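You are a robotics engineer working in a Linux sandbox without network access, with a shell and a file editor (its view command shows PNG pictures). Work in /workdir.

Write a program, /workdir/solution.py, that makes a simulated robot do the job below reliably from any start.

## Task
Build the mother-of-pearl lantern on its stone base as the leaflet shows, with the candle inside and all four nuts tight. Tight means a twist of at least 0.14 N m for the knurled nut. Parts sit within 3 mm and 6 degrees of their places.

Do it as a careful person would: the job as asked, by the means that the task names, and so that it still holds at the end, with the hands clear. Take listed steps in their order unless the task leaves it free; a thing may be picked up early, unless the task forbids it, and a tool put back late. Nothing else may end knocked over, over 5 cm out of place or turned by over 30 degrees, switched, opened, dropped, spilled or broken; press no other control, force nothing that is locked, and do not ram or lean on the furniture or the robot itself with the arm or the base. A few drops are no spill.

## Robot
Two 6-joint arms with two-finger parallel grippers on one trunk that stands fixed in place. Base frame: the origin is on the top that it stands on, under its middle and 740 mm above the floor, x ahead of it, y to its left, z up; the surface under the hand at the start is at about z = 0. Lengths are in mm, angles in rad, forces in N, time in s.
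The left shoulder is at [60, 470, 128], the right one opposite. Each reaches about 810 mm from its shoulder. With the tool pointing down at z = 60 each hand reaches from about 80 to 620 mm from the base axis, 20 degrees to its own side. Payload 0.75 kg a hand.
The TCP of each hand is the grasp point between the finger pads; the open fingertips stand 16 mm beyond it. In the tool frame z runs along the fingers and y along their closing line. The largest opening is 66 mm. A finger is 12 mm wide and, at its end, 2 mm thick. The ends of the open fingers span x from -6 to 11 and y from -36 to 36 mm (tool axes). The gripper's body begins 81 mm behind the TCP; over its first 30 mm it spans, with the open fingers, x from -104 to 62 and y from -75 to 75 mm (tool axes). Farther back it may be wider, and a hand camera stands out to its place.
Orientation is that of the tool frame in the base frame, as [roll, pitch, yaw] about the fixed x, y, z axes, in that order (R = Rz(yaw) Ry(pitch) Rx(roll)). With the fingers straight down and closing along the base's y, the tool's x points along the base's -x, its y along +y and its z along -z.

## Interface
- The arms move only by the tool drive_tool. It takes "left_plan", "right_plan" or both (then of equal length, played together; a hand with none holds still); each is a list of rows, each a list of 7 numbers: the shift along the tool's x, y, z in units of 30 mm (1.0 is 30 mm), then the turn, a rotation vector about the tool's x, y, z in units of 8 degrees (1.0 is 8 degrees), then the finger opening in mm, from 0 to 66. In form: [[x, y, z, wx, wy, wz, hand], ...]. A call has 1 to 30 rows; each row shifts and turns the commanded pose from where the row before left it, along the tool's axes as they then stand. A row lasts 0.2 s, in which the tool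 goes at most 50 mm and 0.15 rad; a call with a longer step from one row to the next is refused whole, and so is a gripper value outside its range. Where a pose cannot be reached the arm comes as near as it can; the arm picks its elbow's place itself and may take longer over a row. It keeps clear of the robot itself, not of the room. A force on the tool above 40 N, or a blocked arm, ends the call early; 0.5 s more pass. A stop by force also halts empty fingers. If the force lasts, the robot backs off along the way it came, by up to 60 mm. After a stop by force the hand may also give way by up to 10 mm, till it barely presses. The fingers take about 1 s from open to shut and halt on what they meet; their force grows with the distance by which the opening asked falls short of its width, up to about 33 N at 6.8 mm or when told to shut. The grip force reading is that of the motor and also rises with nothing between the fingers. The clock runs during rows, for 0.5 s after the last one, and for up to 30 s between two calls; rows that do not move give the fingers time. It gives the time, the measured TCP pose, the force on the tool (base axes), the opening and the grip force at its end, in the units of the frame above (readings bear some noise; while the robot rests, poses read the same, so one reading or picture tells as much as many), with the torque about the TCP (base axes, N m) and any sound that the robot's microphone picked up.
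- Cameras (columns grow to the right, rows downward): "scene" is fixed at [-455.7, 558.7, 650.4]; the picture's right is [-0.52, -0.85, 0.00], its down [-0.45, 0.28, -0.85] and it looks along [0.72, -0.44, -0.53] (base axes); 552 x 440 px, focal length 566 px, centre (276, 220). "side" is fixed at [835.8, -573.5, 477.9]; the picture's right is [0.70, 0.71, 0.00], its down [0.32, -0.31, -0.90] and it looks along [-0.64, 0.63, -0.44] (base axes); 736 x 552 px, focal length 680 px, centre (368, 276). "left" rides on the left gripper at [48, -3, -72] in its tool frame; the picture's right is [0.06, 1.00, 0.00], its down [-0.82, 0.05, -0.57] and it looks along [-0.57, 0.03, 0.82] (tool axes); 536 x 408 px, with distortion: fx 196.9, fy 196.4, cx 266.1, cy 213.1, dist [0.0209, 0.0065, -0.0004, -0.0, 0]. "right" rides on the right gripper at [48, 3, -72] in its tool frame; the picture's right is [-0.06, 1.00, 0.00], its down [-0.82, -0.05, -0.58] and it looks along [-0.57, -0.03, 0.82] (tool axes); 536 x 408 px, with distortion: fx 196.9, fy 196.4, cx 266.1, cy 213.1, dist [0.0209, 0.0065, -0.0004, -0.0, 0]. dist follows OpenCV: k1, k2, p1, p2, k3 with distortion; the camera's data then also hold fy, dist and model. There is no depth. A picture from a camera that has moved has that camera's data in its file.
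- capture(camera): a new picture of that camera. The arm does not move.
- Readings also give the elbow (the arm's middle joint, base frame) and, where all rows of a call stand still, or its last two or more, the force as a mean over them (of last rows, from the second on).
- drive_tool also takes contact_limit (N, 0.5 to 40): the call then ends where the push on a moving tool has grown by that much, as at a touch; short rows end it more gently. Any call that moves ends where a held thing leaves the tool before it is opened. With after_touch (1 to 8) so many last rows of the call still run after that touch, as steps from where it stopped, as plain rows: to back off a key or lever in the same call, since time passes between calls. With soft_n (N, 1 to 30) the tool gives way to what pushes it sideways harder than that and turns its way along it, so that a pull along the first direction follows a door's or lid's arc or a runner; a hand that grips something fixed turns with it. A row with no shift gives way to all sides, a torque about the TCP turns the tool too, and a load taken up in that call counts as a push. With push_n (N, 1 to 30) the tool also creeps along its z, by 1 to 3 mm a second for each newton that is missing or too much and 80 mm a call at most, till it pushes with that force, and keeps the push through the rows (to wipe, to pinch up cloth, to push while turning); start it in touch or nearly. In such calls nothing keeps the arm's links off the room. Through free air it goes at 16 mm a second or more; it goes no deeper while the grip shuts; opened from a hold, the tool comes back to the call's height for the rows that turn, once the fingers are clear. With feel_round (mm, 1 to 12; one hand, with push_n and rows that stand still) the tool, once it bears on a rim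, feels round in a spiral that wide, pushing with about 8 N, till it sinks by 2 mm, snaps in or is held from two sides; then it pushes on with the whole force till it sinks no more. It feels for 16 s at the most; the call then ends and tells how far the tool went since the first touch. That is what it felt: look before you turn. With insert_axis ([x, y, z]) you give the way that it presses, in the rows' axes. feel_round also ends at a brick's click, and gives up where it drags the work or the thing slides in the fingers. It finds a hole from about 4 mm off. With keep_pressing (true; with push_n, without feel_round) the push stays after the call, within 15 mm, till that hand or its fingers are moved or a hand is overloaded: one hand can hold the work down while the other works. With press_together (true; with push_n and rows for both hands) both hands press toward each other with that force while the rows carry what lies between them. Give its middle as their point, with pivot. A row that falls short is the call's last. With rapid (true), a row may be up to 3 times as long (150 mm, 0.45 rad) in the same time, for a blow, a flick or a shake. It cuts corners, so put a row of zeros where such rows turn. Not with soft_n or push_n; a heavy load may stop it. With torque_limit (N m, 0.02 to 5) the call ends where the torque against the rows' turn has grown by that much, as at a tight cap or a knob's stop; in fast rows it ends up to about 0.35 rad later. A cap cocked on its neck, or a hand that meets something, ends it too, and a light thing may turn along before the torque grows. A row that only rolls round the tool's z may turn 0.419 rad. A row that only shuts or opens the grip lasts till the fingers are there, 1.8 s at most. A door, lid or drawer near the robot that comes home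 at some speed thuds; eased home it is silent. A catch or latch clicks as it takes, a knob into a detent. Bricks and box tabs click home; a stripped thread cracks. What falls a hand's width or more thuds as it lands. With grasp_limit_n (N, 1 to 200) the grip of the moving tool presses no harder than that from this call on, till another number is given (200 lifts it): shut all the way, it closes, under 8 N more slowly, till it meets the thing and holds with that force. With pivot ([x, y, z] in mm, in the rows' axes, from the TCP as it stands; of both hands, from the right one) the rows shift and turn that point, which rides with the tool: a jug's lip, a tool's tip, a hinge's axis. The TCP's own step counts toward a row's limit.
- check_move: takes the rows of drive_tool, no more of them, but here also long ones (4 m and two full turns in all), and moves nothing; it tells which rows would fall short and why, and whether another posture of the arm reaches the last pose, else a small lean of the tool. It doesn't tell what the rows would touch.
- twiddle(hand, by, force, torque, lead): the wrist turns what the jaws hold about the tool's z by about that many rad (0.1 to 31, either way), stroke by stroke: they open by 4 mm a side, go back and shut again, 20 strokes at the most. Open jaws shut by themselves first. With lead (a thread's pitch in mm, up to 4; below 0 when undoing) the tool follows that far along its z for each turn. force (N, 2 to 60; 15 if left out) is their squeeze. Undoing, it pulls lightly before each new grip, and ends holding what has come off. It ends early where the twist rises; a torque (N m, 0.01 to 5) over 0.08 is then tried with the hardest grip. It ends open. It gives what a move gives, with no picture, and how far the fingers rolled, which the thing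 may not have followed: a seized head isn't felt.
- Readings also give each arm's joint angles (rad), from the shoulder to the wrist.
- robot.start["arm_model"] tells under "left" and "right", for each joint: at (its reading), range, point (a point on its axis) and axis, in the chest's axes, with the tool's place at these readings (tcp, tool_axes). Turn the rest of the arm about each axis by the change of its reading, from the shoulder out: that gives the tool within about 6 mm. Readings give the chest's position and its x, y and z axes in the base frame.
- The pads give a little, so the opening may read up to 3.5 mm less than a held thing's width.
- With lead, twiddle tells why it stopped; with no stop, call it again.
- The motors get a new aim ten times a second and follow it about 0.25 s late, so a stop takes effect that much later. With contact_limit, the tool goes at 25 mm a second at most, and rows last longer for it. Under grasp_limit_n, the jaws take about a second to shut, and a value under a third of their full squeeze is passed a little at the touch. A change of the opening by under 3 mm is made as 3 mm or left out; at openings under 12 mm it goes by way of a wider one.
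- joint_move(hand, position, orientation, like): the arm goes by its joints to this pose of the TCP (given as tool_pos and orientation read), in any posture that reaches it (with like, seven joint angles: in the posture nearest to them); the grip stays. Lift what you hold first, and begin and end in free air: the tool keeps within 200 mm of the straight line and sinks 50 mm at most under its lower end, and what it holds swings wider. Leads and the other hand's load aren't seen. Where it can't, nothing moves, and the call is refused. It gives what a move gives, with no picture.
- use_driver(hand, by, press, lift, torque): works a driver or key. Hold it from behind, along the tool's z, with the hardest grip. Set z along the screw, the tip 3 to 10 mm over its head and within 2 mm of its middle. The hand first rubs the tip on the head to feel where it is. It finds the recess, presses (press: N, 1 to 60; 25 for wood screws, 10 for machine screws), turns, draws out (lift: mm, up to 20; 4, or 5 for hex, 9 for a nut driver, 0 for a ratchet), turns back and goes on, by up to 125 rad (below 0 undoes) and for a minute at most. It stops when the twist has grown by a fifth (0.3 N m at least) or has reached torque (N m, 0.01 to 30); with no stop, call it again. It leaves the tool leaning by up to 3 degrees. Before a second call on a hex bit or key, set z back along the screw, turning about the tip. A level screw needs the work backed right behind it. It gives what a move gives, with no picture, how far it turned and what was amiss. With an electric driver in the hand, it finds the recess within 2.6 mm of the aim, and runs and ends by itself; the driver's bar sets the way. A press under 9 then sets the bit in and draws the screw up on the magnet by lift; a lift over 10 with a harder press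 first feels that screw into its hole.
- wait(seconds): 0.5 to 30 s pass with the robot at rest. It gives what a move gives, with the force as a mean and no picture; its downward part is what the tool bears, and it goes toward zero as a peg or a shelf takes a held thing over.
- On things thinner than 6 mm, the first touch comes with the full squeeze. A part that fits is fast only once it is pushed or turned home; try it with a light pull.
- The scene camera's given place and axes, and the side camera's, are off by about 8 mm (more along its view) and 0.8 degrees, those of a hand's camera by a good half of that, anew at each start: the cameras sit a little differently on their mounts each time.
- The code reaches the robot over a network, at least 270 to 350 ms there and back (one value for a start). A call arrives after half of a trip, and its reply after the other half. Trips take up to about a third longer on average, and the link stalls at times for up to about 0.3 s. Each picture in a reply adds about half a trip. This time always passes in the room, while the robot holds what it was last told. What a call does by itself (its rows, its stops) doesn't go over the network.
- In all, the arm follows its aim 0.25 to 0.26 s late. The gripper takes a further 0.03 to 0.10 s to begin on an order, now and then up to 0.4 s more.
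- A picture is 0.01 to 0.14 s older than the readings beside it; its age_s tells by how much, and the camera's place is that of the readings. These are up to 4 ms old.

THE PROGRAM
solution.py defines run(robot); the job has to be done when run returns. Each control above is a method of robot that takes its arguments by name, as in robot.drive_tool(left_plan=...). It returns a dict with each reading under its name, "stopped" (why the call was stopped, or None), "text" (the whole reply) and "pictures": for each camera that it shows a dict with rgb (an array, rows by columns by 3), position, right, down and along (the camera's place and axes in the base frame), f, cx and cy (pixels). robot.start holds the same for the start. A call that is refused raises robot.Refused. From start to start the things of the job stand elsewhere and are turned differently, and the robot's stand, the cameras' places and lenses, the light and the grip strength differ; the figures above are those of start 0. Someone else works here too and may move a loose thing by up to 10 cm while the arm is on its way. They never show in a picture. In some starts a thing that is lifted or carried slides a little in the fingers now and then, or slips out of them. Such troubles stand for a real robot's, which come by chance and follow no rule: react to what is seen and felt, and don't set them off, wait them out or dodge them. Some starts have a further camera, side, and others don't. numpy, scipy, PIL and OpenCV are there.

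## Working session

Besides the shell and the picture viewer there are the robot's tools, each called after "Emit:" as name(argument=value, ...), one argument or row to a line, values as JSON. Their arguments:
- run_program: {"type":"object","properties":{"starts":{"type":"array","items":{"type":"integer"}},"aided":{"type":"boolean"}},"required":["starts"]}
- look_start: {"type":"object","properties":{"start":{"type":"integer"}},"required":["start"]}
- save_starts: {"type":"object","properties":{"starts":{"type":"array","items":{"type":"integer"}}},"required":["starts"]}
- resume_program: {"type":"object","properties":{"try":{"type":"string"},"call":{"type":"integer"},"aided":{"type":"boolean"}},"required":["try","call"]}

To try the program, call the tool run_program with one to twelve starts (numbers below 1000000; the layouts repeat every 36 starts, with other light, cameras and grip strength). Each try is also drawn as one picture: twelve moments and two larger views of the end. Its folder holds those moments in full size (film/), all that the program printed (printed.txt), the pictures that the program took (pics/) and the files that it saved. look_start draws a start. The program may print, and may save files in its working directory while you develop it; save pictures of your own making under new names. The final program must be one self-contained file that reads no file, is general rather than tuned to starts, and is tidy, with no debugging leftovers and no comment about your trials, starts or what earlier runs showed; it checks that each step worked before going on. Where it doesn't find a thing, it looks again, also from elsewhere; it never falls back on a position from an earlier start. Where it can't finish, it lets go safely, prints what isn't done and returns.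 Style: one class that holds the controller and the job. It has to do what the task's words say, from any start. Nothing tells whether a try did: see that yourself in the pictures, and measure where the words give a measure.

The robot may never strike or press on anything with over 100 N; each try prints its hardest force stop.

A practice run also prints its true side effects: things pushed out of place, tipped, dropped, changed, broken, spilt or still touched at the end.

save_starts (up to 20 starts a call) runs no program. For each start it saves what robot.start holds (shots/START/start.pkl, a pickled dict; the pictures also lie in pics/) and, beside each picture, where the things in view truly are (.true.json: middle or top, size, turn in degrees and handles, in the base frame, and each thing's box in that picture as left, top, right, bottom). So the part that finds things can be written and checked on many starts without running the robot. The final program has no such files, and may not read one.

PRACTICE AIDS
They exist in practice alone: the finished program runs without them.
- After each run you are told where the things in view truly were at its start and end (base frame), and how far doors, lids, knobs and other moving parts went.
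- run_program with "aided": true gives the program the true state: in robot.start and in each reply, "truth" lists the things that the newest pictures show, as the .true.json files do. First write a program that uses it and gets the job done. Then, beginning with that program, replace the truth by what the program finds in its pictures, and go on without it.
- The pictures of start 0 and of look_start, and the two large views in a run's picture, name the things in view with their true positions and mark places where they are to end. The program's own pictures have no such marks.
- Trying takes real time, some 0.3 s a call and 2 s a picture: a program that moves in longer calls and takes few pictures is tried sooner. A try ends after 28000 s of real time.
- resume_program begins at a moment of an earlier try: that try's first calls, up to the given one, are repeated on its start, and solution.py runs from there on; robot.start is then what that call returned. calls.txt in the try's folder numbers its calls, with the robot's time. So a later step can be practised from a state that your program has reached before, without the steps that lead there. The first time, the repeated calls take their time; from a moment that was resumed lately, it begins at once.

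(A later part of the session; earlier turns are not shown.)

Emit:
run_program(
  starts=[258,259,260,261,262,263,264,265,266,267,268,269],
)

```text
start 258: the program ran to its end; ended at 2257 s after 1046 calls; force stops 0; side effects: none; picture: runs/036_start258/film.png
truly, at the start (base frame, mm): candle cup middle [376.0, 374.0, 10.0], turned 36.0 degrees; pillar candle middle [47.0, 103.0, 20.0], turned 22.0 degrees; corner post middle [218.0, 240.0, 64.0], turned -84.0 degrees; corner post middle [224.0, 186.0, 64.0], turned -84.0 degrees; corner post middle [230.0, 132.0, 64.0], turned -84.0 degrees; corner post middle [236.0, 79.0, 64.0], turned -84.0 degrees; carved panel middle [344.0, 244.0, 25.0], turned -4.0 degrees; carved panel middle [341.0, 198.0, 25.0], turned -4.0 degrees; carved panel middle [338.0, 152.0, 25.0], turned -4.0 degrees; carved panel middle [335.0, 106.0, 25.0], turned -4.0 degrees; shell pane middle [278.0, -215.0, 34.0], turned 18.0 degrees; shell pane middle [292.0, -259.0, 34.0], turned 18.0 degrees; shell pane middle [306.0, -303.0, 34.0], turned 18.0 degrees; shell pane middle [320.0, -347.0, 34.0], turned 18.0 degrees; top frame middle [334.0, -463.0, 19.0], turned -89.0 degrees; copper cowl middle [212.0, 381.0, 26.0], turned -89.0 degrees
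truly, at the end (base frame, mm): candle cup middle [279.0, -57.0, 40.0], turned -47.0 degrees; pillar candle middle [279.0, -57.0, 54.0], turned 0.0 degrees; corner post middle [317.0, -106.0, 83.0], turned 173.0 degrees; corner post middle [327.0, -19.0, 83.0], turned -95.0 degrees; corner post middle [230.0, -95.0, 83.0], turned -97.0 degrees; corner post middle [240.0, -9.0, 83.0], turned -98.0 degrees; carved panel middle [284.0, -14.0, 56.0], turned -7.0 degrees; carved panel middle [235.0, -52.0, 56.0], turned 83.0 degrees; carved panel middle [274.0, -101.0, 56.0], turned -7.0 degrees; carved panel middle [322.0, -63.0, 56.0], turned 83.0 degrees; shell pane middle [284.0, -14.0, 105.0], turned -7.0 degrees; shell pane middle [274.0, -101.0, 105.0], turned -7.0 degrees; shell pane middle [322.0, -63.0, 105.0], turned 83.0 degrees; shell pane middle [235.0, -52.0, 105.0], turned 83.0 degrees; top frame middle [278.0, -58.0, 140.0], turned -7.0 degrees; copper cowl middle [277.0, -57.0, 162.0], turned -36.0 degrees
0.25  0.97  1.95] cost 0.6 drop 0
1020 confirm 0.7175289950082793 0.7175289950082793
1022 take miss [ 0.4 -0.9  1.5] [ 0.2 -0.2 -0.4] share 0.63
1023 gripped 16.7 of 18.4 32.9
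1025 held (-0.1 -0.1 -1.8 | -0.4 0.6 0.1) share 0.59
1025 LEAVE cowl 1 left tilt 13 [279. -59. 138.] seat 0 q [-1.17  0.66  0.75 -0.01  1.53 -0.01] cost 0.3 drop 0
1030   to 12.4: (-1.4 -0.3 9.6 | -0.1 0.6 -0.2) share 0.54 (0.0 -0.0 0.1 | -0.0 -0.0 -0.0)
1032   to 12.4: (3.1 -0.2 18.5 | -0.2 -1.3 0.4) share 0.52 (-0.1 -0.0 -0.1 | -0.0 0.1 0.1)
1034   to 12.4: (-2.4 0.6 10.6 | 0.2 0.8 0.0) share 0.53 (0.1 -0.0 0.1 | -0.0 -0.2 0.0)
1036   to 12.4: (-0.5 -1.5 9.0 | -0.2 0.4 -0.3) share 0.55 (-0.0 -0.0 0.0 | -0.0 0.0 0.0)
1038   to 2.4: (-1.0 -0.7 3.9 | -0.1 -0.0 0.2) share 0.57 (-0.0 -0.0 0.0 | -0.0 0.1 -0.0)
1040   to -2.0: (-1.1 -0.6 0.1 | -0.0 -0.4 -0.1) share 0.51 (0.0 -0.0 0.1 | -0.0 0.1 -0.0)
1043 left (-1.1 -0.6 -0.4 | -0.1 0.1 -0.0) share 0.62
The lantern is built and its nuts are tight.
calls 1046 cpu 123

start 259: the program ran to its end; ended at 2164 s after 1087 calls; force stops 0; side effects: none; picture: runs/036_start259/film.png
truly, at the start (base frame, mm): candle cup middle [184.0, 255.0, 10.0], turned -113.0 degrees; pillar candle middle [139.0, 342.0, 20.0], turned 43.0 degrees; corner post middle [174.0, 164.0, 64.0], turned -111.0 degrees; corner post middle [155.0, 114.0, 64.0], turned -111.0 degrees; corner post middle [136.0, 63.0, 64.0], turned -111.0 degrees; corner post middle [117.0, 13.0, 64.0], turned -111.0 degrees; carved panel middle [306.0, 243.0, 25.0], turned 5.0 degrees; carved panel middle [310.0, 198.0, 25.0], turned 5.0 degrees; carved panel middle [314.0, 152.0, 25.0], turned 5.0 degrees; carved panel middle [318.0, 106.0, 25.0], turned 5.0 degrees; shell pane middle [354.0, -229.0, 34.0], turned 1.0 degrees; shell pane middle [355.0, -275.0, 34.0], turned 1.0 degrees; shell pane middle [356.0, -321.0, 34.0], turned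 1.0 degrees; shell pane middle [357.0, -367.0, 34.0], turned 1.0 degrees; top frame middle [355.0, -550.0, 19.0], turned -69.0 degrees; copper cowl middle [514.0, 214.0, 26.0], turned -155.0 degrees
truly, at the end (base frame, mm): candle cup middle [324.0, -103.0, 40.0], turned -116.0 degrees; pillar candle middle [324.0, -104.0, 54.0], turned 48.0 degrees; corner post middle [371.0, -62.0, 83.0], turned 176.0 degrees; corner post middle [278.0, -145.0, 83.0], turned 176.0 degrees; corner post middle [366.0, -150.0, 83.0], turned 176.0 degrees; corner post middle [284.0, -57.0, 83.0], turned 178.0 degrees; carved panel middle [368.0, -106.0, 56.0], turned -93.0 degrees; carved panel middle [323.0, -147.0, 56.0], turned 176.0 degrees; carved panel middle [328.0, -59.0, 56.0], turned -4.0 degrees; carved panel middle [282.0, -100.0, 56.0], turned -94.0 degrees; shell pane middle [328.0, -59.0, 105.0], turned -3.0 degrees; shell pane middle [322.0, -147.0, 105.0], turned -3.0 degrees; shell pane middle [369.0, -105.0, 105.0], turned 87.0 degrees; shell pane middle [282.0, -101.0, 105.0], turned 86.0 degrees; top frame middle [325.0, -103.0, 140.0], turned -4.0 degrees; copper cowl middle [326.0, -104.0, 162.0], turned 111.0 degrees
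 -0.3 0.3 -0.1) share 0.68 (-0.1 -0.1 0.1 | -0.1 -0.1 -0.0)
1059   to -1.5: (0.1 1.4 -1.0 | -0.0 0.1 -0.0) share 0.67 (-0.1 -0.1 0.0 | -0.1 0.0 0.0)
1062 left (-0.4 0.8 0.0 | 0.0 0.0 -0.0) share 0.60
1062 TAKE cowl 1 right tilt 0 [181. -80.   0.] seat None q [ 1.26  0.31  1.78  0.02  1.06 -0.26] cost 0.0 drop 0
1068 confirm 0.5817100263086992 0.5817100263086992
1070 take miss [-1.4 -0.3 -0.8] [ 0.1 -0.1 -0.2] share 0.55
1071 gripped 16.6 of 18.4 30.7
1073 held (0.6 -0.0 0.3 | 0.1 0.2 -0.0) share 0.64
1073 LEAVE cowl 1 right tilt 0 [ 325. -104.  138.] seat 0 q [0.93 0.33 1.27 0.02 1.55 0.  ] cost 0.0 drop 0
1078   to 12.4: (0.3 -0.5 13.6 | -0.0 -0.1 -0.1) share 0.58 (-0.1 0.0 0.0 | 0.0 0.1 -0.0)
1080   to 2.4: (-0.2 -0.9 1.5 | -0.0 0.1 -0.1) share 0.54 (0.0 0.0 -0.1 | 0.0 0.1 0.0)
1082   to -2.0: (-0.7 -0.8 -0.5 | 0.0 0.1 -0.1) share 0.48 (-0.1 -0.0 -0.1 | 0.1 -0.3 -0.0)
1085 left (-0.8 -0.6 -0.6 | 0.1 0.3 0.2) share 0.52
The lantern is built and its nuts are tight.
calls 1087 cpu 123

start 260: the program ran to its end; ended at 2402 s after 1204 calls; force stops 0; side effects: none; picture: runs/036_start260/film.png
truly, at the start (base frame, mm): candle cup middle [337.0, 364.0, 10.0], turned 104.0 degrees; pillar candle middle [543.0, 279.0, 20.0], turned -25.0 degrees; corner post middle [144.0, 253.0, 64.0], turned -81.0 degrees; corner post middle [153.0, 200.0, 64.0], turned -81.0 degrees; corner post middle [162.0, 146.0, 64.0], turned -81.0 degrees; corner post middle [171.0, 93.0, 64.0], turned -81.0 degrees; carved panel middle [368.0, 262.0, 25.0], turned -6.0 degrees; carved panel middle [363.0, 216.0, 25.0], turned -6.0 degrees; carved panel middle [358.0, 171.0, 25.0], turned -6.0 degrees; carved panel middle [353.0, 125.0, 25.0], turned -6.0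 degrees; shell pane middle [409.0, -139.0, 34.0], turned 0.0 degrees; shell pane middle [409.0, -185.0, 34.0], turned 0.0 degrees; shell pane middle [409.0, -231.0, 34.0], turned 0.0 degrees; shell pane middle [409.0, -277.0, 34.0], turned 0.0 degrees; top frame middle [407.0, -428.0, 19.0], turned -105.0 degrees; copper cowl middle [468.0, 401.0, 26.0], turned -155.0 degrees
truly, at the end (base frame, mm): candle cup middle [329.0, -4.0, 40.0], turned 19.0 degrees; pillar candle middle [329.0, -3.0, 54.0], turned -14.0 degrees; corner post middle [371.0, -52.0, 83.0], turned -95.0 degrees; corner post middle [377.0, 36.0, 83.0], turned -4.0 degrees; corner post middle [283.0, -45.0, 83.0], turned -93.0 degrees; carved panel middle [333.0, 39.0, 56.0], turned -4.0 degrees; carved panel middle [374.0, -7.0, 56.0], turned -94.0 degrees; carved panel middle [328.0, -48.0, 56.0], turned 176.0 degrees; carved panel middle [286.0, -2.0, 56.0], turned -94.0 degrees; shell pane middle [334.0, 39.0, 105.0], turned -4.0 degrees; shell pane middle [375.0, -7.0, 105.0], turned 86.0 degrees; shell pane middle [328.0, -48.0, 105.0], turned -4.0 degrees; shell pane middle [286.0, -1.0, 105.0], turned 86.0 degrees; top frame middle [330.0, -5.0, 140.0], turned -4.0 degrees; copper cowl middle [330.0, -5.0, 162.0], turned 156.0 degrees; knurled nut middle [371.0, -51.0, 155.0], turned -38.0 degrees
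4   roll -2.70 -> -2.693 35.6 [-11.1, -15.3, -9.4] twist -0.05 
1175   tight at 0.4, twist 0.292 base (337.4 -5.7 0.0 | 0.0 0.0 -4.3)
1176 TAKE cowl 1 left tilt 12 [478. 399.   0.] seat None q [-0.17  0.24  1.91  0.02  0.83  0.15] cost 0.0 drop 0
1182 confirm 0.7301918691349337 0.7301918691349337
1184 take miss [ 2.2 -1.8  1.6] [-0.1  0.4 -0.2] share 0.62
1186 take miss [-0.7 -0.2 -1. ] [ 0.1 -0.3 -0.1] share 0.67
1187 gripped 16.5 of 18.4 29.8
1189 held (1.2 -0.1 1.3 | -0.1 0.4 0.1) share 0.66
1189 LEAVE cowl 1 left tilt 12 [338.  -7. 138.] seat 0 q [-1.05  0.56  0.91  0.03  1.5   0.12] cost 0.0 drop 0
1194   to 12.4: (-0.5 -0.1 12.3 | -0.3 0.2 0.0) share 0.62 (-0.0 -0.0 0.2 | -0.0 -0.0 0.0)
1196   to 2.4: (-1.0 -0.1 2.1 | 0.0 -0.1 0.1) share 0.62 (-0.1 -0.0 0.1 | -0.0 0.2 0.0)
1198   to -2.0: (0.0 -0.1 -0.2 | 0.1 -0.0 -0.3) share 0.62 (-0.0 -0.0 0.0 | -0.0 -0.1 -0.0)
1201 left (0.1 -0.1 -0.5 | -0.1 0.0 -0.1) share 0.70
The lantern is built and its nuts are tight.
calls 1204 cpu 143

start 261: the program ran to its end; ended at 2778 s after 1478 calls; force stops 0; side effects: none; picture: runs/036_start261/film.png
truly, at the start (base frame, mm): candle cup middle [545.0, 190.0, 10.0], turned -47.0 degrees; pillar candle middle [209.0, 344.0, 20.0], turned -102.0 degrees; corner post middle [216.0, 256.0, 64.0], turned -104.0 degrees; corner post middle [203.0, 204.0, 64.0], turned -104.0 degrees; corner post middle [190.0, 151.0, 64.0], turned -104.0 degrees; corner post middle [177.0, 99.0, 64.0], turned -104.0 degrees; carved panel middle [325.0, 261.0, 25.0], turned 2.0 degrees; carved panel middle [327.0, 215.0, 25.0], turned 2.0 degrees; carved panel middle [328.0, 169.0, 25.0], turned 2.0 degrees; carved panel middle [330.0, 123.0, 25.0], turned 2.0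 degrees; shell pane middle [367.0, -170.0, 34.0], turned 0.0 degrees; shell pane middle [367.0, -216.0, 34.0], turned 0.0 degrees; shell pane middle [367.0, -262.0, 34.0], turned 0.0 degrees; shell pane middle [366.0, -308.0, 34.0], turned 0.0 degrees; top frame middle [430.0, -461.0, 19.0], turned -90.0 degrees; copper cowl middle [298.0, 457.0, 26.0], turned -5.0 degrees
truly, at the end (base frame, mm): candle cup middle [313.0, -34.0, 40.0], turned 83.0 degrees; pillar candle middle [313.0, -34.0, 54.0], turned -168.0 degrees; corner post middle [257.0, -60.0, 83.0], turned 70.0 degrees; corner post middle [370.0, -8.0, 83.0], turned -111.0 degrees; corner post middle [287.0, 22.0, 83.0], turned -111.0 degrees; corner post middle [339.0, -91.0, 83.0], turned 160.0 degrees; carved panel middle [329.0, 7.0, 56.0], turned 160.0 degrees; carved panel middle [272.0, -19.0, 56.0], turned -110.0 degrees; carved panel middle [298.0, -75.0, 56.0], turned 160.0 degrees; carved panel middle [355.0, -49.0, 56.0], turned -110.0 degrees; shell pane middle [329.0, 7.0, 105.0], turned 160.0 degrees; shell pane middle [298.0, -75.0, 105.0], turned -21.0 degrees; shell pane middle [354.0, -50.0, 105.0], turned 70.0 degrees; shell pane middle [272.0, -19.0, 105.0], turned 70.0 degrees; top frame middle [313.0, -34.0, 140.0], turned -21.0 degrees; copper cowl middle [314.0, -34.0, 162.0], turned -71.0 degrees
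t 0.28 
1447   roll -1.95 -> -1.972 21.1 [4.0, 7.0, 2.0] twist 0.27 
1449   roll -2.70 -> -2.691 36.0 [0.5, 0.1, -1.3] twist -0.04 
1450   tight at 1.0, twist 0.281 base (307.4 -32.2 0.0 | 0.0 0.0 -20.3)
1451 TAKE cowl 1 left tilt 12 [291. 459.   0.] seat None q [-0.06 -0.34  2.59  0.02  0.65 -0.09] cost 0.0 drop 0
1457 confirm 0.715016103831375 0.715016103831375
1459 take miss [-0.9 -0.2 -0.3] [ 0.3 -0.1 -0.3] share 0.66
1460 gripped 17.1 of 18.4 21.9
1462 held (0.9 -0.0 0.4 | -0.4 -0.0 0.1) share 0.57
1462 LEAVE cowl 1 left tilt 12 [308. -33. 138.] seat 0 q [-1.11  0.61  0.82 -0.01  1.47  0.01] cost 0.0 drop 0
1468   to 12.4: (-0.2 0.7 12.2 | 0.2 -0.0 -0.0) share 0.53 (-0.0 -0.0 -0.0 | -0.0 -0.0 0.0)
1470   to 2.4: (0.2 0.7 1.7 | 0.1 0.1 0.1) share 0.57 (0.0 -0.0 0.1 | -0.0 -0.0 0.1)
1472   to -2.0: (0.9 0.7 -0.0 | 0.1 -0.3 0.0) share 0.53 (0.1 -0.0 0.1 | -0.1 -0.0 0.1)
1475 left (0.7 0.6 -0.3 | 0.0 0.0 0.1) share 0.62
The lantern is built and its nuts are tight.
calls 1478 cpu 148

start 262: the program ran to its end; ended at 2167 s after 1075 calls; force stops 0; side effects: none; picture: runs/036_start262/film.png
truly, at the start (base frame, mm): candle cup middle [158.0, 152.0, 10.0], turned -96.0 degrees; pillar candle middle [246.0, 483.0, 20.0], turned 159.0 degrees; corner post middle [250.0, 289.0, 64.0], turned -79.0 degrees; corner post middle [260.0, 236.0, 64.0], turned -79.0 degrees; corner post middle [271.0, 183.0, 64.0], turned -79.0 degrees; corner post middle [281.0, 130.0, 64.0], turned -79.0 degrees; carved panel middle [386.0, 337.0, 25.0], turned -5.0 degrees; carved panel middle [383.0, 291.0, 25.0], turned -5.0 degrees; carved panel middle [379.0, 245.0, 25.0], turned -5.0 degrees; carved panel middle [375.0, 199.0, 25.0], turned -5.0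 degrees; shell pane middle [380.0, -156.0, 34.0], turned 0.0 degrees; shell pane middle [380.0, -202.0, 34.0], turned 0.0 degrees; shell pane middle [380.0, -248.0, 34.0], turned 0.0 degrees; shell pane middle [380.0, -294.0, 34.0], turned 0.0 degrees; top frame middle [206.0, -330.0, 19.0], turned -112.0 degrees; copper cowl middle [532.0, 370.0, 26.0], turned 73.0 degrees
truly, at the end (base frame, mm): pillar candle middle [326.0, -2.0, 54.0], turned 64.0 degrees; corner post middle [366.0, -50.0, 83.0], turned -96.0 degrees; corner post middle [278.0, -41.0, 83.0], turned -95.0 degrees; corner post middle [374.0, 38.0, 83.0], turned -95.0 degrees; corner post middle [287.0, 46.0, 83.0], turned -6.0 degrees; carved panel middle [331.0, 42.0, 56.0], turned -6.0 degrees; carved panel middle [283.0, 3.0, 56.0], turned -96.0 degrees; carved panel middle [370.0, -6.0, 56.0], turned -95.0 degrees; carved panel middle [323.0, -45.0, 56.0], turned 174.0 degrees; shell pane middle [331.0, 42.0, 105.0], turned -6.0 degrees; shell pane middle [371.0, -6.0, 105.0], turned 85.0 degrees; shell pane middle [323.0, -45.0, 105.0], turned -6.0 degrees; shell pane middle [283.0, 3.0, 105.0], turned 84.0 degrees; top frame middle [326.0, -2.0, 140.0], turned -96.0 degrees; copper cowl middle [325.0, -2.0, 162.0], turned -1.0 degrees; knurled nut middle [278.0, -41.0, 155.0], turned 6.0 degrees
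rank 0 [0.76, 0.73, 0.71]
1051 discover cowl 1 [518. 436.   0.] [0. 0. 1.] rank 0 [0.7, 0.71, 0.64]
1051 TAKE cowl 1 left tilt 12 [518. 436.   0.] seat None q [-0.1   0.34  1.75  0.05  0.8  -0.09] cost 0.0 drop 0
1054 confirm 0.6836997516648196 0.6836997516648196
1056 take miss [ 0.8 -0.6  0.1] [ 0.2  0.  -0.1] share 0.57
1057 gripped 16.7 of 18.4 32.6
1059 held (-0.6 -0.2 0.0 | -0.3 0.1 0.1) share 0.55
1059 LEAVE cowl 1 left tilt 12 [321.  -2. 138.] seat 0 q [-1.07  0.5   1.02  0.    1.37  0.09] cost 0.0 drop 0
1064   to 12.4: (-0.5 1.6 10.9 | 0.1 0.3 -0.1) share 0.52 (-0.1 -0.0 0.1 | -0.1 0.0 -0.0)
1066   to 12.4: (-0.2 -0.1 11.6 | -0.1 0.0 0.5) share 0.53 (0.0 -0.0 -0.1 | -0.0 -0.0 -0.0)
1068   to 2.4: (0.1 -0.4 4.7 | -0.1 -0.1 0.2) share 0.54 (-0.0 -0.0 -0.0 | -0.0 0.1 -0.0)
1070   to -2.0: (-0.0 -0.6 -0.4 | -0.1 -0.2 0.2) share 0.52 (-0.0 0.0 -0.1 | -0.0 0.3 -0.1)
1073 left (-0.2 -0.6 -0.3 | 0.0 0.0 -0.1) share 0.59
The lantern is built and its nuts are tight.
calls 1075 cpu 107

start 263: the program ran to its end; ended at 2327 s after 1151 calls; force stops 0; side effects: none; picture: runs/036_start263/film.png
truly, at the start (base frame, mm): candle cup middle [102.0, 339.0, 10.0], turned 84.0 degrees; pillar candle middle [530.0, 155.0, 20.0], turned -123.0 degrees; corner post middle [41.0, 240.0, 64.0], turned -53.0 degrees; corner post middle [74.0, 197.0, 64.0], turned -53.0 degrees; corner post middle [106.0, 154.0, 64.0], turned -53.0 degrees; corner post middle [138.0, 110.0, 64.0], turned -53.0 degrees; carved panel middle [334.0, 260.0, 25.0], turned 7.0 degrees; carved panel middle [340.0, 215.0, 25.0], turned 7.0 degrees; carved panel middle [346.0, 169.0, 25.0], turned 7.0 degrees; carved panel middle [352.0, 123.0, 25.0], turned 7.0 degrees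; shell pane middle [300.0, -217.0, 34.0], turned 2.0 degrees; shell pane middle [301.0, -263.0, 34.0], turned 2.0 degrees; shell pane middle [303.0, -309.0, 34.0], turned 2.0 degrees; shell pane middle [305.0, -355.0, 34.0], turned 2.0 degrees; top frame middle [306.0, -508.0, 19.0], turned -67.0 degrees; copper cowl middle [333.0, 390.0, 26.0], turned -94.0 degrees
truly, at the end (base frame, mm): candle cup middle [277.0, -56.0, 40.0], turned 31.0 degrees; pillar candle middle [277.0, -55.0, 54.0], turned -82.0 degrees; corner post middle [232.0, -98.0, 83.0], turned -91.0 degrees; corner post middle [320.0, -101.0, 83.0], turned 178.0 degrees; corner post middle [322.0, -12.0, 83.0], turned -91.0 degrees; corner post middle [234.0, -10.0, 83.0], turned -91.0 degrees; carved panel middle [279.0, -12.0, 56.0], turned -2.0 degrees; carved panel middle [233.0, -54.0, 56.0], turned 89.0 degrees; carved panel middle [277.0, -99.0, 56.0], turned -1.0 degrees; carved panel middle [321.0, -56.0, 56.0], turned 89.0 degrees; shell pane middle [279.0, -11.0, 105.0], turned -1.0 degrees; shell pane middle [277.0, -99.0, 105.0], turned -1.0 degrees; shell pane middle [321.0, -56.0, 105.0], turned 89.0 degrees; shell pane middle [234.0, -55.0, 105.0], turned 89.0 degrees; top frame middle [276.0, -56.0, 140.0], turned -1.0 degrees; copper cowl middle [277.0, -57.0, 162.0], turned -141.0 degrees
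1120   roll -2.70 -> -2.695 35.5 [-0.6, 0.7, -2.2] twist -0.03 
1121   tight at 0.6, twist 0.293 base (275.4 -58.8 0.0 | 0.0 0.0 -1.6)
1122 TAKE cowl 1 left tilt 12 [333. 386.   0.] seat None q [-0.32 -0.16  2.43  0.08  0.66 -0.06] cost 0.0 drop 0
1128 confirm 0.6784223396475335 0.6784223396475335
1130 take miss [ 0.  -1.6  0.7] [0.1 0.2 0. ] share 0.57
1132 take miss [0.4 0.5 1.2] [ 0.   0.2 -0.1] share 0.58
1133 gripped 16.6 of 18.4 33.1
1135 held (-0.6 -0.2 -1.1 | -0.6 0.1 0.0) share 0.57
1135 LEAVE cowl 1 left tilt 12 [275. -59. 138.] seat 0 q [-1.21  0.66  0.74  0.08  1.52 -0.12] cost 0.3 drop 0
1141   to 12.4: (0.1 -0.8 15.6 | 0.0 -0.1 0.2) share 0.51 (-0.1 -0.0 0.1 | 0.0 -0.0 -0.0)
1143   to 2.4: (-0.2 -1.2 5.0 | -0.2 -0.3 -0.1) share 0.50 (-0.1 -0.0 0.1 | -0.0 -0.0 -0.1)
1145   to -2.0: (1.3 -0.3 -0.2 | -0.0 -0.2 -0.1) share 0.53 (0.0 -0.0 0.1 | -0.0 -0.1 -0.1)
1148 left (1.3 -0.3 -0.2 | -0.0 0.1 -0.1) share 0.53
The lantern is built and its nuts are tight.
calls 1151 cpu 142

start 264: the program ran to its end; ended at 2143 s after 1022 calls; force stops 0; side effects: none; picture: runs/036_start264/film.png
truly, at the start (base frame, mm): candle cup middle [327.0, 513.0, 10.0], turned -45.0 degrees; pillar candle middle [326.0, 613.0, 20.0], turned 119.0 degrees; corner post middle [241.0, 389.0, 64.0], turned -109.0 degrees; corner post middle [224.0, 338.0, 64.0], turned -109.0 degrees; corner post middle [206.0, 287.0, 64.0], turned -109.0 degrees; corner post middle [189.0, 236.0, 64.0], turned -109.0 degrees; carved panel middle [340.0, 404.0, 25.0], turned 1.0 degrees; carved panel middle [340.0, 358.0, 25.0], turned 1.0 degrees; carved panel middle [341.0, 312.0, 25.0], turned 1.0 degrees; carved panel middle [342.0, 266.0, 25.0], turned 1.0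 degrees; shell pane middle [374.0, -34.0, 34.0], turned -7.0 degrees; shell pane middle [369.0, -79.0, 34.0], turned -7.0 degrees; shell pane middle [363.0, -125.0, 34.0], turned -7.0 degrees; shell pane middle [358.0, -171.0, 34.0], turned -7.0 degrees; top frame middle [210.0, -288.0, 19.0], turned -77.0 degrees; copper cowl middle [566.0, 521.0, 26.0], turned 82.0 degrees
truly, at the end (base frame, mm): candle cup middle [328.0, 106.0, 40.0], turned -148.0 degrees; pillar candle middle [328.0, 107.0, 54.0], turned 2.0 degrees; corner post middle [369.0, 153.0, 83.0], turned -88.0 degrees; corner post middle [281.0, 148.0, 83.0], turned -88.0 degrees; corner post middle [285.0, 61.0, 83.0], turned -87.0 degrees; corner post middle [373.0, 65.0, 83.0], turned -178.0 degrees; carved panel middle [326.0, 151.0, 56.0], turned 3.0 degrees; carved panel middle [330.0, 63.0, 56.0], turned 3.0 degrees; carved panel middle [371.0, 109.0, 56.0], turned -87.0 degrees; carved panel middle [283.0, 105.0, 56.0], turned -87.0 degrees; shell pane middle [372.0, 108.0, 105.0], turned -87.0 degrees; shell pane middle [283.0, 104.0, 105.0], turned 93.0 degrees; shell pane middle [329.0, 63.0, 105.0], turned 3.0 degrees; shell pane middle [325.0, 150.0, 105.0], turned 3.0 degrees; top frame middle [327.0, 107.0, 140.0], turned 93.0 degrees; copper cowl middle [327.0, 107.0, 162.0], turned 25.0 degrees
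6] twist 0.29 
 994   roll -2.70 -> -2.690 35.6 [2.1, -4.8, 0.2] twist -0.01 
 995   tight at 0.9, twist 0.299 base (323.1 108.4 0.0 | 0.0 0.0 2.9)
 996 TAKE cowl 1 left tilt 0 [562. 522.   0.] seat None q [ 0.11  0.61  1.27 -0.03  1.23  0.12] cost 0.0 drop 0
1000 confirm 0.7619485461297772 0.7619485461297772
1002 take miss [-1.2  0.7 -1.9] [-0.2 -0.1 -0.2] share 0.73
1004 take miss [-0.5 -0.  -0.2] [-0.1 -0.1 -0.3] share 0.74
1005 gripped 16.7 of 18.4 32.8
1007 held (0.2 0.1 0.1 | 0.1 0.4 0.0) share 0.74
1007 LEAVE cowl 1 left tilt 0 [322. 109. 138.] seat 0 q [-0.93  0.3   1.3  -0.03  1.5   0.07] cost 0.0 drop 0
1013   to 12.4: (0.0 -0.4 13.0 | 0.1 -0.3 -0.1) share 0.61 (-0.1 0.0 0.1 | 0.0 0.1 -0.1)
1015   to 2.4: (-0.5 -0.1 2.8 | 0.1 0.5 -0.1) share 0.57 (0.1 0.0 0.2 | 0.1 -0.1 -0.1)
1017   to -2.0: (0.2 0.2 -0.2 | 0.1 0.2 -0.1) share 0.57 (0.3 0.1 0.1 | 0.1 -0.3 -0.1)
1020 left (0.1 0.2 -0.4 | 0.1 -0.0 0.1) share 0.66
The lantern is built and its nuts are tight.
calls 1022 cpu 119

start 265: the program ran to its end; ended at 160 s after 77 calls; force stops 0; side effects: none; picture: runs/036_start265/film.png
truly, at the start (base frame, mm): candle cup middle [61.0, 155.0, 10.0], turned 61.0 degrees; pillar candle middle [412.0, 470.0, 20.0], turned -2.0 degrees; corner post middle [261.0, 347.0, 64.0], turned -92.0 degrees; corner post middle [259.0, 293.0, 64.0], turned -92.0 degrees; corner post middle [257.0, 239.0, 64.0], turned -92.0 degrees; corner post middle [255.0, 185.0, 64.0], turned -92.0 degrees; carved panel middle [376.0, 311.0, 25.0], turned 4.0 degrees; carved panel middle [379.0, 265.0, 25.0], turned 4.0 degrees; carved panel middle [382.0, 219.0, 25.0], turned 4.0 degrees; carved panel middle [385.0, 173.0, 25.0], turned 4.0 degrees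; shell pane middle [394.0, -174.0, 34.0], turned -17.0 degrees; shell pane middle [381.0, -218.0, 34.0], turned -17.0 degrees; shell pane middle [368.0, -262.0, 34.0], turned -17.0 degrees; shell pane middle [354.0, -306.0, 34.0], turned -17.0 degrees; top frame middle [320.0, -420.0, 19.0], turned -90.0 degrees; copper cowl middle [259.0, 439.0, 26.0], turned 94.0 degrees
truly, at the end (base frame, mm): candle cup middle [61.0, 155.0, 10.0], turned 61.0 degrees; pillar candle middle [412.0, 470.0, 20.0], turned -2.0 degrees; corner post middle [261.0, 347.0, 64.0], turned -92.0 degrees; corner post middle [259.0, 293.0, 64.0], turned -92.0 degrees; corner post middle [257.0, 239.0, 64.0], turned -92.0 degrees; corner post middle [255.0, 185.0, 64.0], turned -92.0 degrees; carved panel middle [376.0, 311.0, 25.0], turned 4.0 degrees; carved panel middle [379.0, 265.0, 25.0], turned 4.0 degrees; carved panel middle [382.0, 219.0, 25.0], turned 4.0 degrees; carved panel middle [385.0, 173.0, 25.0], turned 4.0 degrees; shell pane middle [394.0, -174.0, 34.0], turned -17.0 degrees; shell pane middle [381.0, -218.0, 34.0], turned -17.0 degrees; shell pane middle [368.0, -262.0, 34.0], turned -17.0 degrees; shell pane middle [354.0, -306.0, 34.0], turned -17.0 degrees; top frame middle [320.0, -420.0, 19.0], turned -90.0 degrees; copper cowl middle [259.0, 439.0, 26.0], turned 94.0 degrees
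ring a nut to its place
Setback: no hand can bring a nut to its place.
  75 TROUBLE no hand can bring a nut to its place
Setback: no hand can bring a nut to its place.
  75 TROUBLE no hand can bring a nut to its place
Setback: no hand can bring a nut to its place.
  75 TROUBLE no hand can bring a nut to its place
Setback: no hand can bring a nut to its place.
  75 TROUBLE no hand can bring a nut to its place
Setback: no hand can bring a nut to its place.
  75 TROUBLE no hand can bring a nut to its place
Setback: no hand can bring a nut to its place.
  75 TROUBLE no hand can bring a nut to its place
Setback: no hand can bring a nut to its place.
  75 TROUBLE no hand can bring a nut to its place
Setback: no hand can bring a nut to its place.
  75 TROUBLE no hand can bring a nut to its place
Setback: no hand can bring a nut to its place.
Not in place: cup, candle, post, post, post, post, panel, panel, panel, panel, pane, pane, pane, pane, frame, nut, nut, nut, nut, cowl.
calls 77 cpu 29

start 266: the program ran to its end; ended at 2368 s after 1216 calls; force stops 0; side effects: none; picture: runs/036_start266/film.png
truly, at the start (base frame, mm): candle cup middle [299.0, 341.0, 10.0], turned -5.0 degrees; pillar candle middle [408.0, 36.0, 20.0], turned -4.0 degrees; corner post middle [180.0, 182.0, 64.0], turned -106.0 degrees; corner post middle [165.0, 130.0, 64.0], turned -106.0 degrees; corner post middle [150.0, 78.0, 64.0], turned -106.0 degrees; corner post middle [135.0, 27.0, 64.0], turned -106.0 degrees; carved panel middle [293.0, 170.0, 25.0], turned 6.0 degrees; carved panel middle [298.0, 125.0, 25.0], turned 6.0 degrees; carved panel middle [303.0, 79.0, 25.0], turned 6.0 degrees; carved panel middle [309.0, 33.0, 25.0], turned 6.0 degrees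; shell pane middle [376.0, -219.0, 34.0], turned 5.0 degrees; shell pane middle [380.0, -265.0, 34.0], turned 5.0 degrees; shell pane middle [383.0, -311.0, 34.0], turned 5.0 degrees; shell pane middle [387.0, -356.0, 34.0], turned 5.0 degrees; top frame middle [317.0, -528.0, 19.0], turned -68.0 degrees; copper cowl middle [451.0, 250.0, 26.0], turned -166.0 degrees
truly, at the end (base frame, mm): candle cup middle [324.0, -105.0, 40.0], turned -35.0 degrees; pillar candle middle [324.0, -106.0, 54.0], turned -18.0 degrees; corner post middle [370.0, -60.0, 83.0], turned -91.0 degrees; corner post middle [282.0, -59.0, 83.0], turned 180.0 degrees; corner post middle [369.0, -148.0, 83.0], turned 178.0 degrees; corner post middle [281.0, -148.0, 83.0], turned -179.0 degrees; carved panel middle [326.0, -60.0, 56.0], turned 179.0 degrees; carved panel middle [369.0, -105.0, 56.0], turned 89.0 degrees; carved panel middle [281.0, -103.0, 56.0], turned 90.0 degrees; carved panel middle [325.0, -148.0, 56.0], turned 0.0 degrees; shell pane middle [326.0, -59.0, 105.0], turned -1.0 degrees; shell pane middle [324.0, -147.0, 105.0], turned 0.0 degrees; shell pane middle [370.0, -104.0, 105.0], turned 90.0 degrees; shell pane middle [281.0, -103.0, 105.0], turned 89.0 degrees; top frame middle [326.0, -105.0, 140.0], turned -1.0 degrees; copper cowl middle [326.0, -104.0, 162.0], turned 119.0 degrees
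 -0.1 -0.1) share 0.67 (0.0 0.0 0.1 | -0.0 -0.1 -0.0)
1188   to -1.5: (0.4 -1.0 -1.1 | -0.1 0.4 -0.1) share 0.67 (0.1 -0.0 0.1 | -0.0 -0.5 -0.1)
1191 left (0.3 -1.6 0.0 | 0.0 0.0 0.0) share 0.66
1191 TAKE cowl 1 right tilt 0 [139. -81.   0.] seat None q [ 1.36  0.28  1.83 -0.02  1.07  0.02] cost 0.0 drop 0
1197 confirm 0.6701183915015105 0.6701183915015105
1199 take miss [ 1.4 -0.4  1.3] [ 0.1 -0.1 -0.1] share 0.60
1200 gripped 16.6 of 18.4 30.1
1202 held (-2.0 -0.2 -1.9 | -0.3 0.4 -0.0) share 0.65
1202 LEAVE cowl 1 right tilt 0 [ 327. -101.  138.] seat 0 q [ 0.94  0.33  1.27 -0.03  1.56  0.11] cost 0.0 drop 0
1207   to 12.4: (-0.4 0.3 12.7 | 0.1 -0.3 0.2) share 0.54 (-0.1 -0.0 0.2 | -0.0 0.0 0.0)
1209   to 2.4: (0.5 0.4 0.8 | -0.1 0.6 0.2) share 0.49 (0.5 -0.1 0.2 | -0.1 -0.4 -0.1)
1211   to -2.0: (0.4 0.4 -0.5 | -0.0 0.0 0.1) share 0.45 (-0.0 -0.0 -0.0 | -0.1 -0.1 -0.1)
1214 left (0.0 0.6 -0.4 | 0.1 0.2 0.1) share 0.53
The lantern is built and its nuts are tight.
calls 1216 cpu 127

start 267: the program ran to its end; ended at 2179 s after 1093 calls; force stops 0; side effects: none; picture: runs/036_start267/film.png
truly, at the start (base frame, mm): candle cup middle [258.0, 400.0, 10.0], turned 51.0 degrees; pillar candle middle [492.0, 359.0, 20.0], turned -39.0 degrees; corner post middle [281.0, 302.0, 64.0], turned -104.0 degrees; corner post middle [268.0, 250.0, 64.0], turned -104.0 degrees; corner post middle [255.0, 197.0, 64.0], turned -104.0 degrees; corner post middle [243.0, 145.0, 64.0], turned -104.0 degrees; carved panel middle [386.0, 278.0, 25.0], turned 0.0 degrees; carved panel middle [386.0, 232.0, 25.0], turned 0.0 degrees; carved panel middle [387.0, 186.0, 25.0], turned 0.0 degrees; carved panel middle [387.0, 140.0, 25.0], turned 0.0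 degrees; shell pane middle [357.0, -130.0, 34.0], turned 14.0 degrees; shell pane middle [368.0, -174.0, 34.0], turned 14.0 degrees; shell pane middle [379.0, -219.0, 34.0], turned 14.0 degrees; shell pane middle [391.0, -263.0, 34.0], turned 14.0 degrees; top frame middle [360.0, -437.0, 19.0], turned -68.0 degrees; copper cowl middle [356.0, 443.0, 26.0], turned 152.0 degrees
truly, at the end (base frame, mm): candle cup middle [326.0, 1.0, 40.0], turned -9.0 degrees; pillar candle middle [325.0, 1.0, 54.0], turned -109.0 degrees; corner post middle [278.0, 41.0, 83.0], turned -83.0 degrees; corner post middle [366.0, 50.0, 83.0], turned -174.0 degrees; corner post middle [287.0, -46.0, 83.0], turned -175.0 degrees; corner post middle [374.0, -38.0, 83.0], turned -86.0 degrees; carved panel middle [282.0, -3.0, 56.0], turned -85.0 degrees; carved panel middle [322.0, 45.0, 56.0], turned 5.0 degrees; carved panel middle [370.0, 6.0, 56.0], turned -84.0 degrees; carved panel middle [330.0, -42.0, 56.0], turned -175.0 degrees; shell pane middle [323.0, 46.0, 105.0], turned 5.0 degrees; shell pane middle [370.0, 6.0, 105.0], turned 95.0 degrees; shell pane middle [330.0, -42.0, 105.0], turned 5.0 degrees; shell pane middle [283.0, -3.0, 105.0], turned 95.0 degrees; top frame middle [327.0, 2.0, 140.0], turned 5.0 degrees; copper cowl middle [327.0, 2.0, 162.0], turned 97.0 degrees
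32 
1064   roll -2.31 -> -2.334 20.5 [0.7, -1.3, -0.7] twist 0.31 
1066   roll -2.70 -> -2.691 35.6 [9.5, 13.4, 4.2] twist -0.03 
1067   tight at 0.8, twist 0.302 base (327.0 2.1 0.0 | 0.0 0.0 5.7)
1068 TAKE cowl 1 left tilt 12 [357. 445.   0.] seat None q [-0.08 -0.13  2.38 -0.03  0.69 -0.18] cost 0.0 drop 0
1074 confirm 0.7208067417419978 0.7208067417419978
1076 take miss [-0.9  0.1 -1.1] [ 0.2 -0.  -0. ] share 0.65
1077 gripped 16.7 of 18.4 33.4
1079 held (-0.0 -0.2 0.4 | -0.2 0.3 0.1) share 0.61
1079 LEAVE cowl 1 left tilt 12 [327.   3. 138.] seat 0 q [-1.04  0.49  1.03 -0.04  1.42 -0.17] cost 0.0 drop 0
1084   to 12.4: (-0.3 0.3 11.1 | -0.2 0.1 0.2) share 0.56 (-0.1 -0.0 -0.1 | -0.0 0.2 0.0)
1086   to 2.4: (0.3 0.2 0.2 | -0.1 0.0 0.1) share 0.58 (-0.0 -0.0 0.2 | -0.1 0.3 0.0)
1088   to -2.0: (0.8 0.0 -0.0 | -0.1 -0.4 -0.0) share 0.57 (-0.0 -0.1 0.1 | -0.1 0.3 -0.0)
1091 left (0.8 0.0 -0.5 | -0.1 -0.0 0.0) share 0.63
The lantern is built and its nuts are tight.
calls 1093 cpu 121

start 268: the program ran to its end; ended at 2319 s after 1182 calls; force stops 1, the hardest at 40 N; side effects: none; picture: runs/036_start268/film.png
truly, at the start (base frame, mm): candle cup middle [199.0, 422.0, 10.0], turned -23.0 degrees; pillar candle middle [38.0, 133.0, 20.0], turned -26.0 degrees; corner post middle [293.0, 335.0, 64.0], turned -91.0 degrees; corner post middle [293.0, 281.0, 64.0], turned -91.0 degrees; corner post middle [292.0, 227.0, 64.0], turned -91.0 degrees; corner post middle [292.0, 173.0, 64.0], turned -91.0 degrees; carved panel middle [403.0, 349.0, 25.0], turned -3.0 degrees; carved panel middle [400.0, 303.0, 25.0], turned -3.0 degrees; carved panel middle [397.0, 257.0, 25.0], turned -3.0 degrees; carved panel middle [394.0, 211.0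, 25.0], turned -3.0 degrees; shell pane middle [412.0, -148.0, 34.0], turned -33.0 degrees; shell pane middle [387.0, -187.0, 34.0], turned -33.0 degrees; shell pane middle [362.0, -225.0, 34.0], turned -33.0 degrees; shell pane middle [337.0, -264.0, 34.0], turned -33.0 degrees; top frame middle [319.0, -449.0, 19.0], turned -100.0 degrees; copper cowl middle [401.0, 467.0, 26.0], turned 43.0 degrees
truly, at the end (base frame, mm): candle cup middle [333.0, -4.0, 40.0], turned -104.0 degrees; pillar candle middle [332.0, -3.0, 54.0], turned -37.0 degrees; corner post middle [290.0, 41.0, 83.0], turned -89.0 degrees; corner post middle [289.0, -47.0, 83.0], turned 180.0 degrees; corner post middle [378.0, -48.0, 83.0], turned 180.0 degrees; corner post middle [378.0, 40.0, 83.0], turned -1.0 degrees; carved panel middle [335.0, 41.0, 56.0], turned 0.0 degrees; carved panel middle [290.0, -3.0, 56.0], turned -91.0 degrees; carved panel middle [378.0, -3.0, 56.0], turned -90.0 degrees; carved panel middle [334.0, -47.0, 56.0], turned 179.0 degrees; shell pane middle [334.0, 40.0, 105.0], turned 179.0 degrees; shell pane middle [334.0, -47.0, 105.0], turned -1.0 degrees; shell pane middle [378.0, -5.0, 105.0], turned 90.0 degrees; shell pane middle [289.0, -4.0, 105.0], turned 89.0 degrees; top frame middle [333.0, -4.0, 140.0], turned 0.0 degrees; copper cowl middle [333.0, -3.0, 162.0], turned -15.0 degrees
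back: the cowl slipped out of the fingers.
1151 discover cowl 1 [407. 468.   0.] [0. 0. 1.] rank 0 [0.77, 0.74, 0.78]
1160 discover cowl 1 [407. 468.   0.] [0. 0. 1.] rank 0 [0.66, 0.71, 0.71]
1160 TAKE cowl 1 left tilt 12 [407. 468.   0.] seat None q [ 0.    0.02  2.21 -0.03  0.71  0.01] cost 0.0 drop 0
1163 confirm 0.7254219823244025 0.7254219823244025
1165 take miss [1.5 0.1 0. ] [ 0.1 -0.1 -0.2] share 0.66
1166 gripped 16.8 of 18.4 26.9
1168 held (-2.0 -0.2 -0.6 | -0.4 0.3 0.1) share 0.58
1168 LEAVE cowl 1 left tilt 12 [336.  -1. 138.] seat 0 q [-1.03  0.52  0.99 -0.04  1.43  0.03] cost 0.0 drop 0
1173   to 12.4: (0.6 0.1 10.0 | 0.2 0.4 -0.3) share 0.56 (-0.0 -0.0 0.0 | -0.0 -0.0 -0.0)
1175   to 2.4: (-0.3 -0.7 0.2 | -0.1 0.1 -0.2) share 0.57 (-0.1 -0.0 0.1 | -0.1 0.2 -0.1)
1177   to -2.0: (-0.3 -0.6 0.1 | -0.2 -0.4 -0.2) share 0.57 (-0.0 -0.0 0.1 | -0.1 0.1 -0.2)
1180 left (-0.4 -0.4 -0.2 | -0.1 0.0 -0.1) share 0.61
The lantern is built and its nuts are tight.
calls 1182 cpu 129

start 269: the program ran to its end; ended at 2250 s after 1116 calls; force stops 0; side effects: none; picture: runs/036_start269/film.png
truly, at the start (base frame, mm): candle cup middle [259.0, 407.0, 10.0], turned -163.0 degrees; pillar candle middle [112.0, 168.0, 20.0], turned -26.0 degrees; corner post middle [290.0, 306.0, 64.0], turned -96.0 degrees; corner post middle [285.0, 253.0, 64.0], turned -96.0 degrees; corner post middle [280.0, 199.0, 64.0], turned -96.0 degrees; corner post middle [274.0, 145.0, 64.0], turned -96.0 degrees; carved panel middle [387.0, 267.0, 25.0], turned 10.0 degrees; carved panel middle [395.0, 221.0, 25.0], turned 10.0 degrees; carved panel middle [403.0, 176.0, 25.0], turned 10.0 degrees; carved panel middle [410.0, 130.0, 25.0], turned 10.0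 degrees; shell pane middle [356.0, -124.0, 34.0], turned -3.0 degrees; shell pane middle [353.0, -170.0, 34.0], turned -3.0 degrees; shell pane middle [350.0, -216.0, 34.0], turned -3.0 degrees; shell pane middle [348.0, -262.0, 34.0], turned -3.0 degrees; top frame middle [395.0, -449.0, 19.0], turned -53.0 degrees; copper cowl middle [547.0, 402.0, 26.0], turned 152.0 degrees
truly, at the end (base frame, mm): pillar candle middle [327.0, -5.0, 54.0], turned -45.0 degrees; corner post middle [285.0, 41.0, 83.0], turned -93.0 degrees; corner post middle [373.0, 36.0, 83.0], turned -91.0 degrees; corner post middle [368.0, -52.0, 83.0], turned 177.0 degrees; corner post middle [280.0, -46.0, 83.0], turned -93.0 degrees; carved panel middle [329.0, 39.0, 56.0], turned -4.0 degrees; carved panel middle [282.0, -2.0, 56.0], turned -93.0 degrees; carved panel middle [324.0, -49.0, 56.0], turned 176.0 degrees; carved panel middle [370.0, -7.0, 56.0], turned 86.0 degrees; shell pane middle [328.0, 38.0, 105.0], turned -4.0 degrees; shell pane middle [370.0, -8.0, 105.0], turned 86.0 degrees; shell pane middle [323.0, -48.0, 105.0], turned -4.0 degrees; shell pane middle [282.0, -3.0, 105.0], turned 87.0 degrees; top frame middle [326.0, -5.0, 140.0], turned -4.0 degrees; copper cowl middle [326.0, -5.0, 162.0], turned 88.0 degrees; knurled nut middle [373.0, 36.0, 155.0], turned -37.0 degrees
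-12.5, 5.4] twist -0.02 
1090   tight at 0.3, twist 0.299 base (329.4 -8.1 0.0 | 0.0 0.0 -4.1)
1091 TAKE cowl 1 left tilt 12 [555. 394.   0.] seat None q [-0.16  0.46  1.56  0.05  0.96 -0.15] cost 0.0 drop 0
1094 confirm 0.7475196996355068 0.7475196996355068
1096 take miss [ 1.5 -0.9 -0.9] [-0.   0.4  0.1] share 0.61
1097 gripped 16.7 of 18.4 33.1
1099 held (-2.3 -0.2 -1.2 | -0.3 0.0 0.1) share 0.52
1099 LEAVE cowl 1 left tilt 12 [329.  -8. 138.] seat 0 q [-1.04  0.53  0.96 -0.01  1.47  0.1 ] cost 0.0 drop 0
1104   to 12.4: (-1.4 -0.1 11.9 | -0.1 0.0 -0.0) share 0.56 (-0.0 -0.1 0.1 | -0.1 -0.0 -0.0)
1106   to 12.4: (-0.9 -0.6 10.5 | -0.1 0.3 -0.1) share 0.57 (-0.0 -0.0 -0.0 | -0.1 -0.0 -0.0)
1108   to 2.4: (-0.1 -0.3 1.0 | 0.0 -0.2 -0.1) share 0.54 (-0.0 -0.1 -0.0 | -0.1 0.3 -0.0)
1110   to -2.0: (0.0 -0.1 0.1 | -0.0 -0.5 0.2) share 0.53 (0.0 -0.1 -0.0 | -0.1 0.2 -0.0)
1113 left (-0.2 0.1 -0.3 | -0.0 0.0 -0.0) share 0.57
The lantern is built and its nuts are tight.
calls 1116 cpu 126
```

```bash
cd /workdir; cut -c1-60 tmp/f3.txt | grep -v " ok " ; cut -c1-170 runs/036_start265/printed.txt | head -70; for r in runs/036_*; do echo $r $(grep -c TROUBLE $r/printed.txt) $(grep TROUBLE $r/printed.txt | cut -c14-60 | uniq | tr '\n' ';'); done
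```

```text
  54 discover base 1 [333.  -3.   0.] [0. 0. 1.] rank 0 [0.51, 0.49, 0.66, 0.66, 0.74, 0.57, 0.64, 0.72, 0.69, 0.72]
  54 discover leaflet 1 [488. -35.   0.] [0. 0. 1.] rank 0 [0.62, 0.67, 0.67, 0.71, 0.64, 0.64, 0.67, 0.67, 0.57, 0.64]
  54 discover post rack 1 [262. 264.   0.] [0. 0. 1.] rank 0 [0.73, 0.69, 0.68, 0.67, 0.69, 0.41, 0.72, 0.49, 0.65]
  54 discover panel rack 1 [384. 239.   0.] [0. 0. 1.] rank 0 [0.61, 0.79, 0.63, 0.71, 0.82, 0.86, 0.63, 0.71, 0.69, 0.64, 0.68, 0.75]
  54 discover pane rack 1 [ 375. -244.    0.] [0. 0. 1.] rank 0 [0.93, 0.82, 0.71, 0.85, 0.82, 0.73, 0.9, 0.8, 0.86, 0.91, 0.78, 0.88]
  54 discover frame 1 [ 320. -424.   14.] [0. 0. 1.] rank 0 [0.67, 0.73, 0.55, 0.77, 0.75, 0.88, 0.61, 0.7, 0.73]
  54 discover cowl 1 [263. 438.   0.] [0. 0. 1.] rank 0 [0.83, 0.8, 0.85, 0.75, 0.77, 0.79]
  54 discover candle 1 [417. 467.   0.] [0. 0. 1.] rank 0 [0.72, 0.7, 0.77, 0.75, 0.76, 0.71, 0.78, 0.74, 0.73]
  54 discover cup 1 [ 63. 153.   0.] [0. 0. 1.] rank 0 [0.69, 0.61, 0.5, 0.75, 0.58, 0.71]
  54 discover nut 1 [ 247. -181.    0.] [0. 0. 1.] rank 0 [1.19, 0.87, 1.05, 1.23, 1.12, 1.0, 1.1]
  54 discover nut 2 [ 173. -321.    0.] [0. 0. 1.] rank 0 [1.15, 0.96, 1.15, 1.09, 1.1, 1.18]
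  54 discover nut 3 [ 217. -422.    0.] [0. 0. 1.] rank 0 [0.99, 0.98, 1.08, 1.24]
  54 discover nut 4 [ 264. -131.    0.] [0. 0. 1.] rank 0 [1.27, 1.17, 0.8, 1.05, 1.14, 1.13, 1.23, 1.38]
  54 TAKE nut 3 right tilt -12 [ 217. -421.    0.] seat None q [ 0.22 -0.2   2.58  0.11  0.96  0.23] cost 0.0 drop 0
  57 second chance 0.0618553090980843
  57 TROUBLE the nut is not where it was
Setback: the nut is not where it was.
  66 discover nut 3 [ 187. -504.    0.] [0. 0. 1.] rank 0 [0.85, 0.43, 0.26]
  66 discover nut 3 [ 185. -504.   -6.] [0.02 0.03 1.  ] rank 0 [0.89, 0.79, 0.59]
  66 discover nut 3 [ 185. -504.   22.] [ 0.  0. -1.] rank 2 [0.89, 0.75, 0.48]
  75 discover nut 3 [ 185. -503.    0.] [0. 0. 1.] rank 0 [0.49, 0.84, 0.56]
  75 discover nut 3 [ 186. -504.   -9.] [-0.03 -0.06  1.  ] rank 0 [1.15, 1.21, 1.03]
  75 discover nut 3 [ 186. -504.   22.] [ 0.  0. -1.] rank 2 [0.96, 1.05, 1.03]
  75 TROUBLE no hand can bring a nut to its place
Setback: no hand can bring a nut to its place.
  75 TROUBLE no hand can bring a nut to its place
Setback: no hand can bring a nut to its place.
  75 TROUBLE no hand can bring a nut to its place
Setback: no hand can bring a nut to its place.
  75 TROUBLE no hand can bring a nut to its place
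Setback: no hand can bring a nut to its place.
  75 TROUBLE no hand can bring a nut to its place
Setback: no hand can bring a nut to its place.
  75 TROUBLE no hand can bring a nut to its place
Setback: no hand can bring a nut to its place.
  75 TROUBLE no hand can bring a nut to its place
Setback: no hand can bring a nut to its place.
  75 TROUBLE no hand can bring a nut to its place
Setback: no hand can bring a nut to its place.
  75 TROUBLE no hand can bring a nut to its place
Setback: no hand can bring a nut to its place.
  75 TROUBLE no hand can bring a nut to its place
Setback: no hand can bring a nut to its place.
  75 TROUBLE no hand can bring a nut to its place
Setback: no hand can bring a nut to its place.
  75 TROUBLE no hand can bring a nut to its place
Setback: no hand can bring a nut to its place.
Not in place: cup, candle, post, post, post, post, panel, panel, panel, panel, pane, pane, pane, pane, frame, nut, nut, nut, nut, cowl.
calls 77 cpu 29                                                                                                                                                           
runs/036_start258 0
runs/036_start259 1 the candle is not where it was;
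runs/036_start260 4 the cup has slid in the fingers;the cup is not where it was;the nut slipped out of the fingers;the nut has slid in the fingers;
runs/036_start261 1 the nut is not where it was;
runs/036_start262 1 the cowl is not where it was;
runs/036_start263 1 the cup slipped out of the fingers;
runs/036_start264 0
runs/036_start265 13 the nut is not where it was;no hand can bring a nut to its place;
runs/036_start266 0
runs/036_start267 5 the nut is not where it was;the post has slid in the fingers;the panel has slid in the fingers;the frame has slid in the fingers;the frame slipped out of the fingers;
runs/036_start268 2 the candle is not where it was;the cowl slipped out of the fingers;
runs/036_start269 0
```

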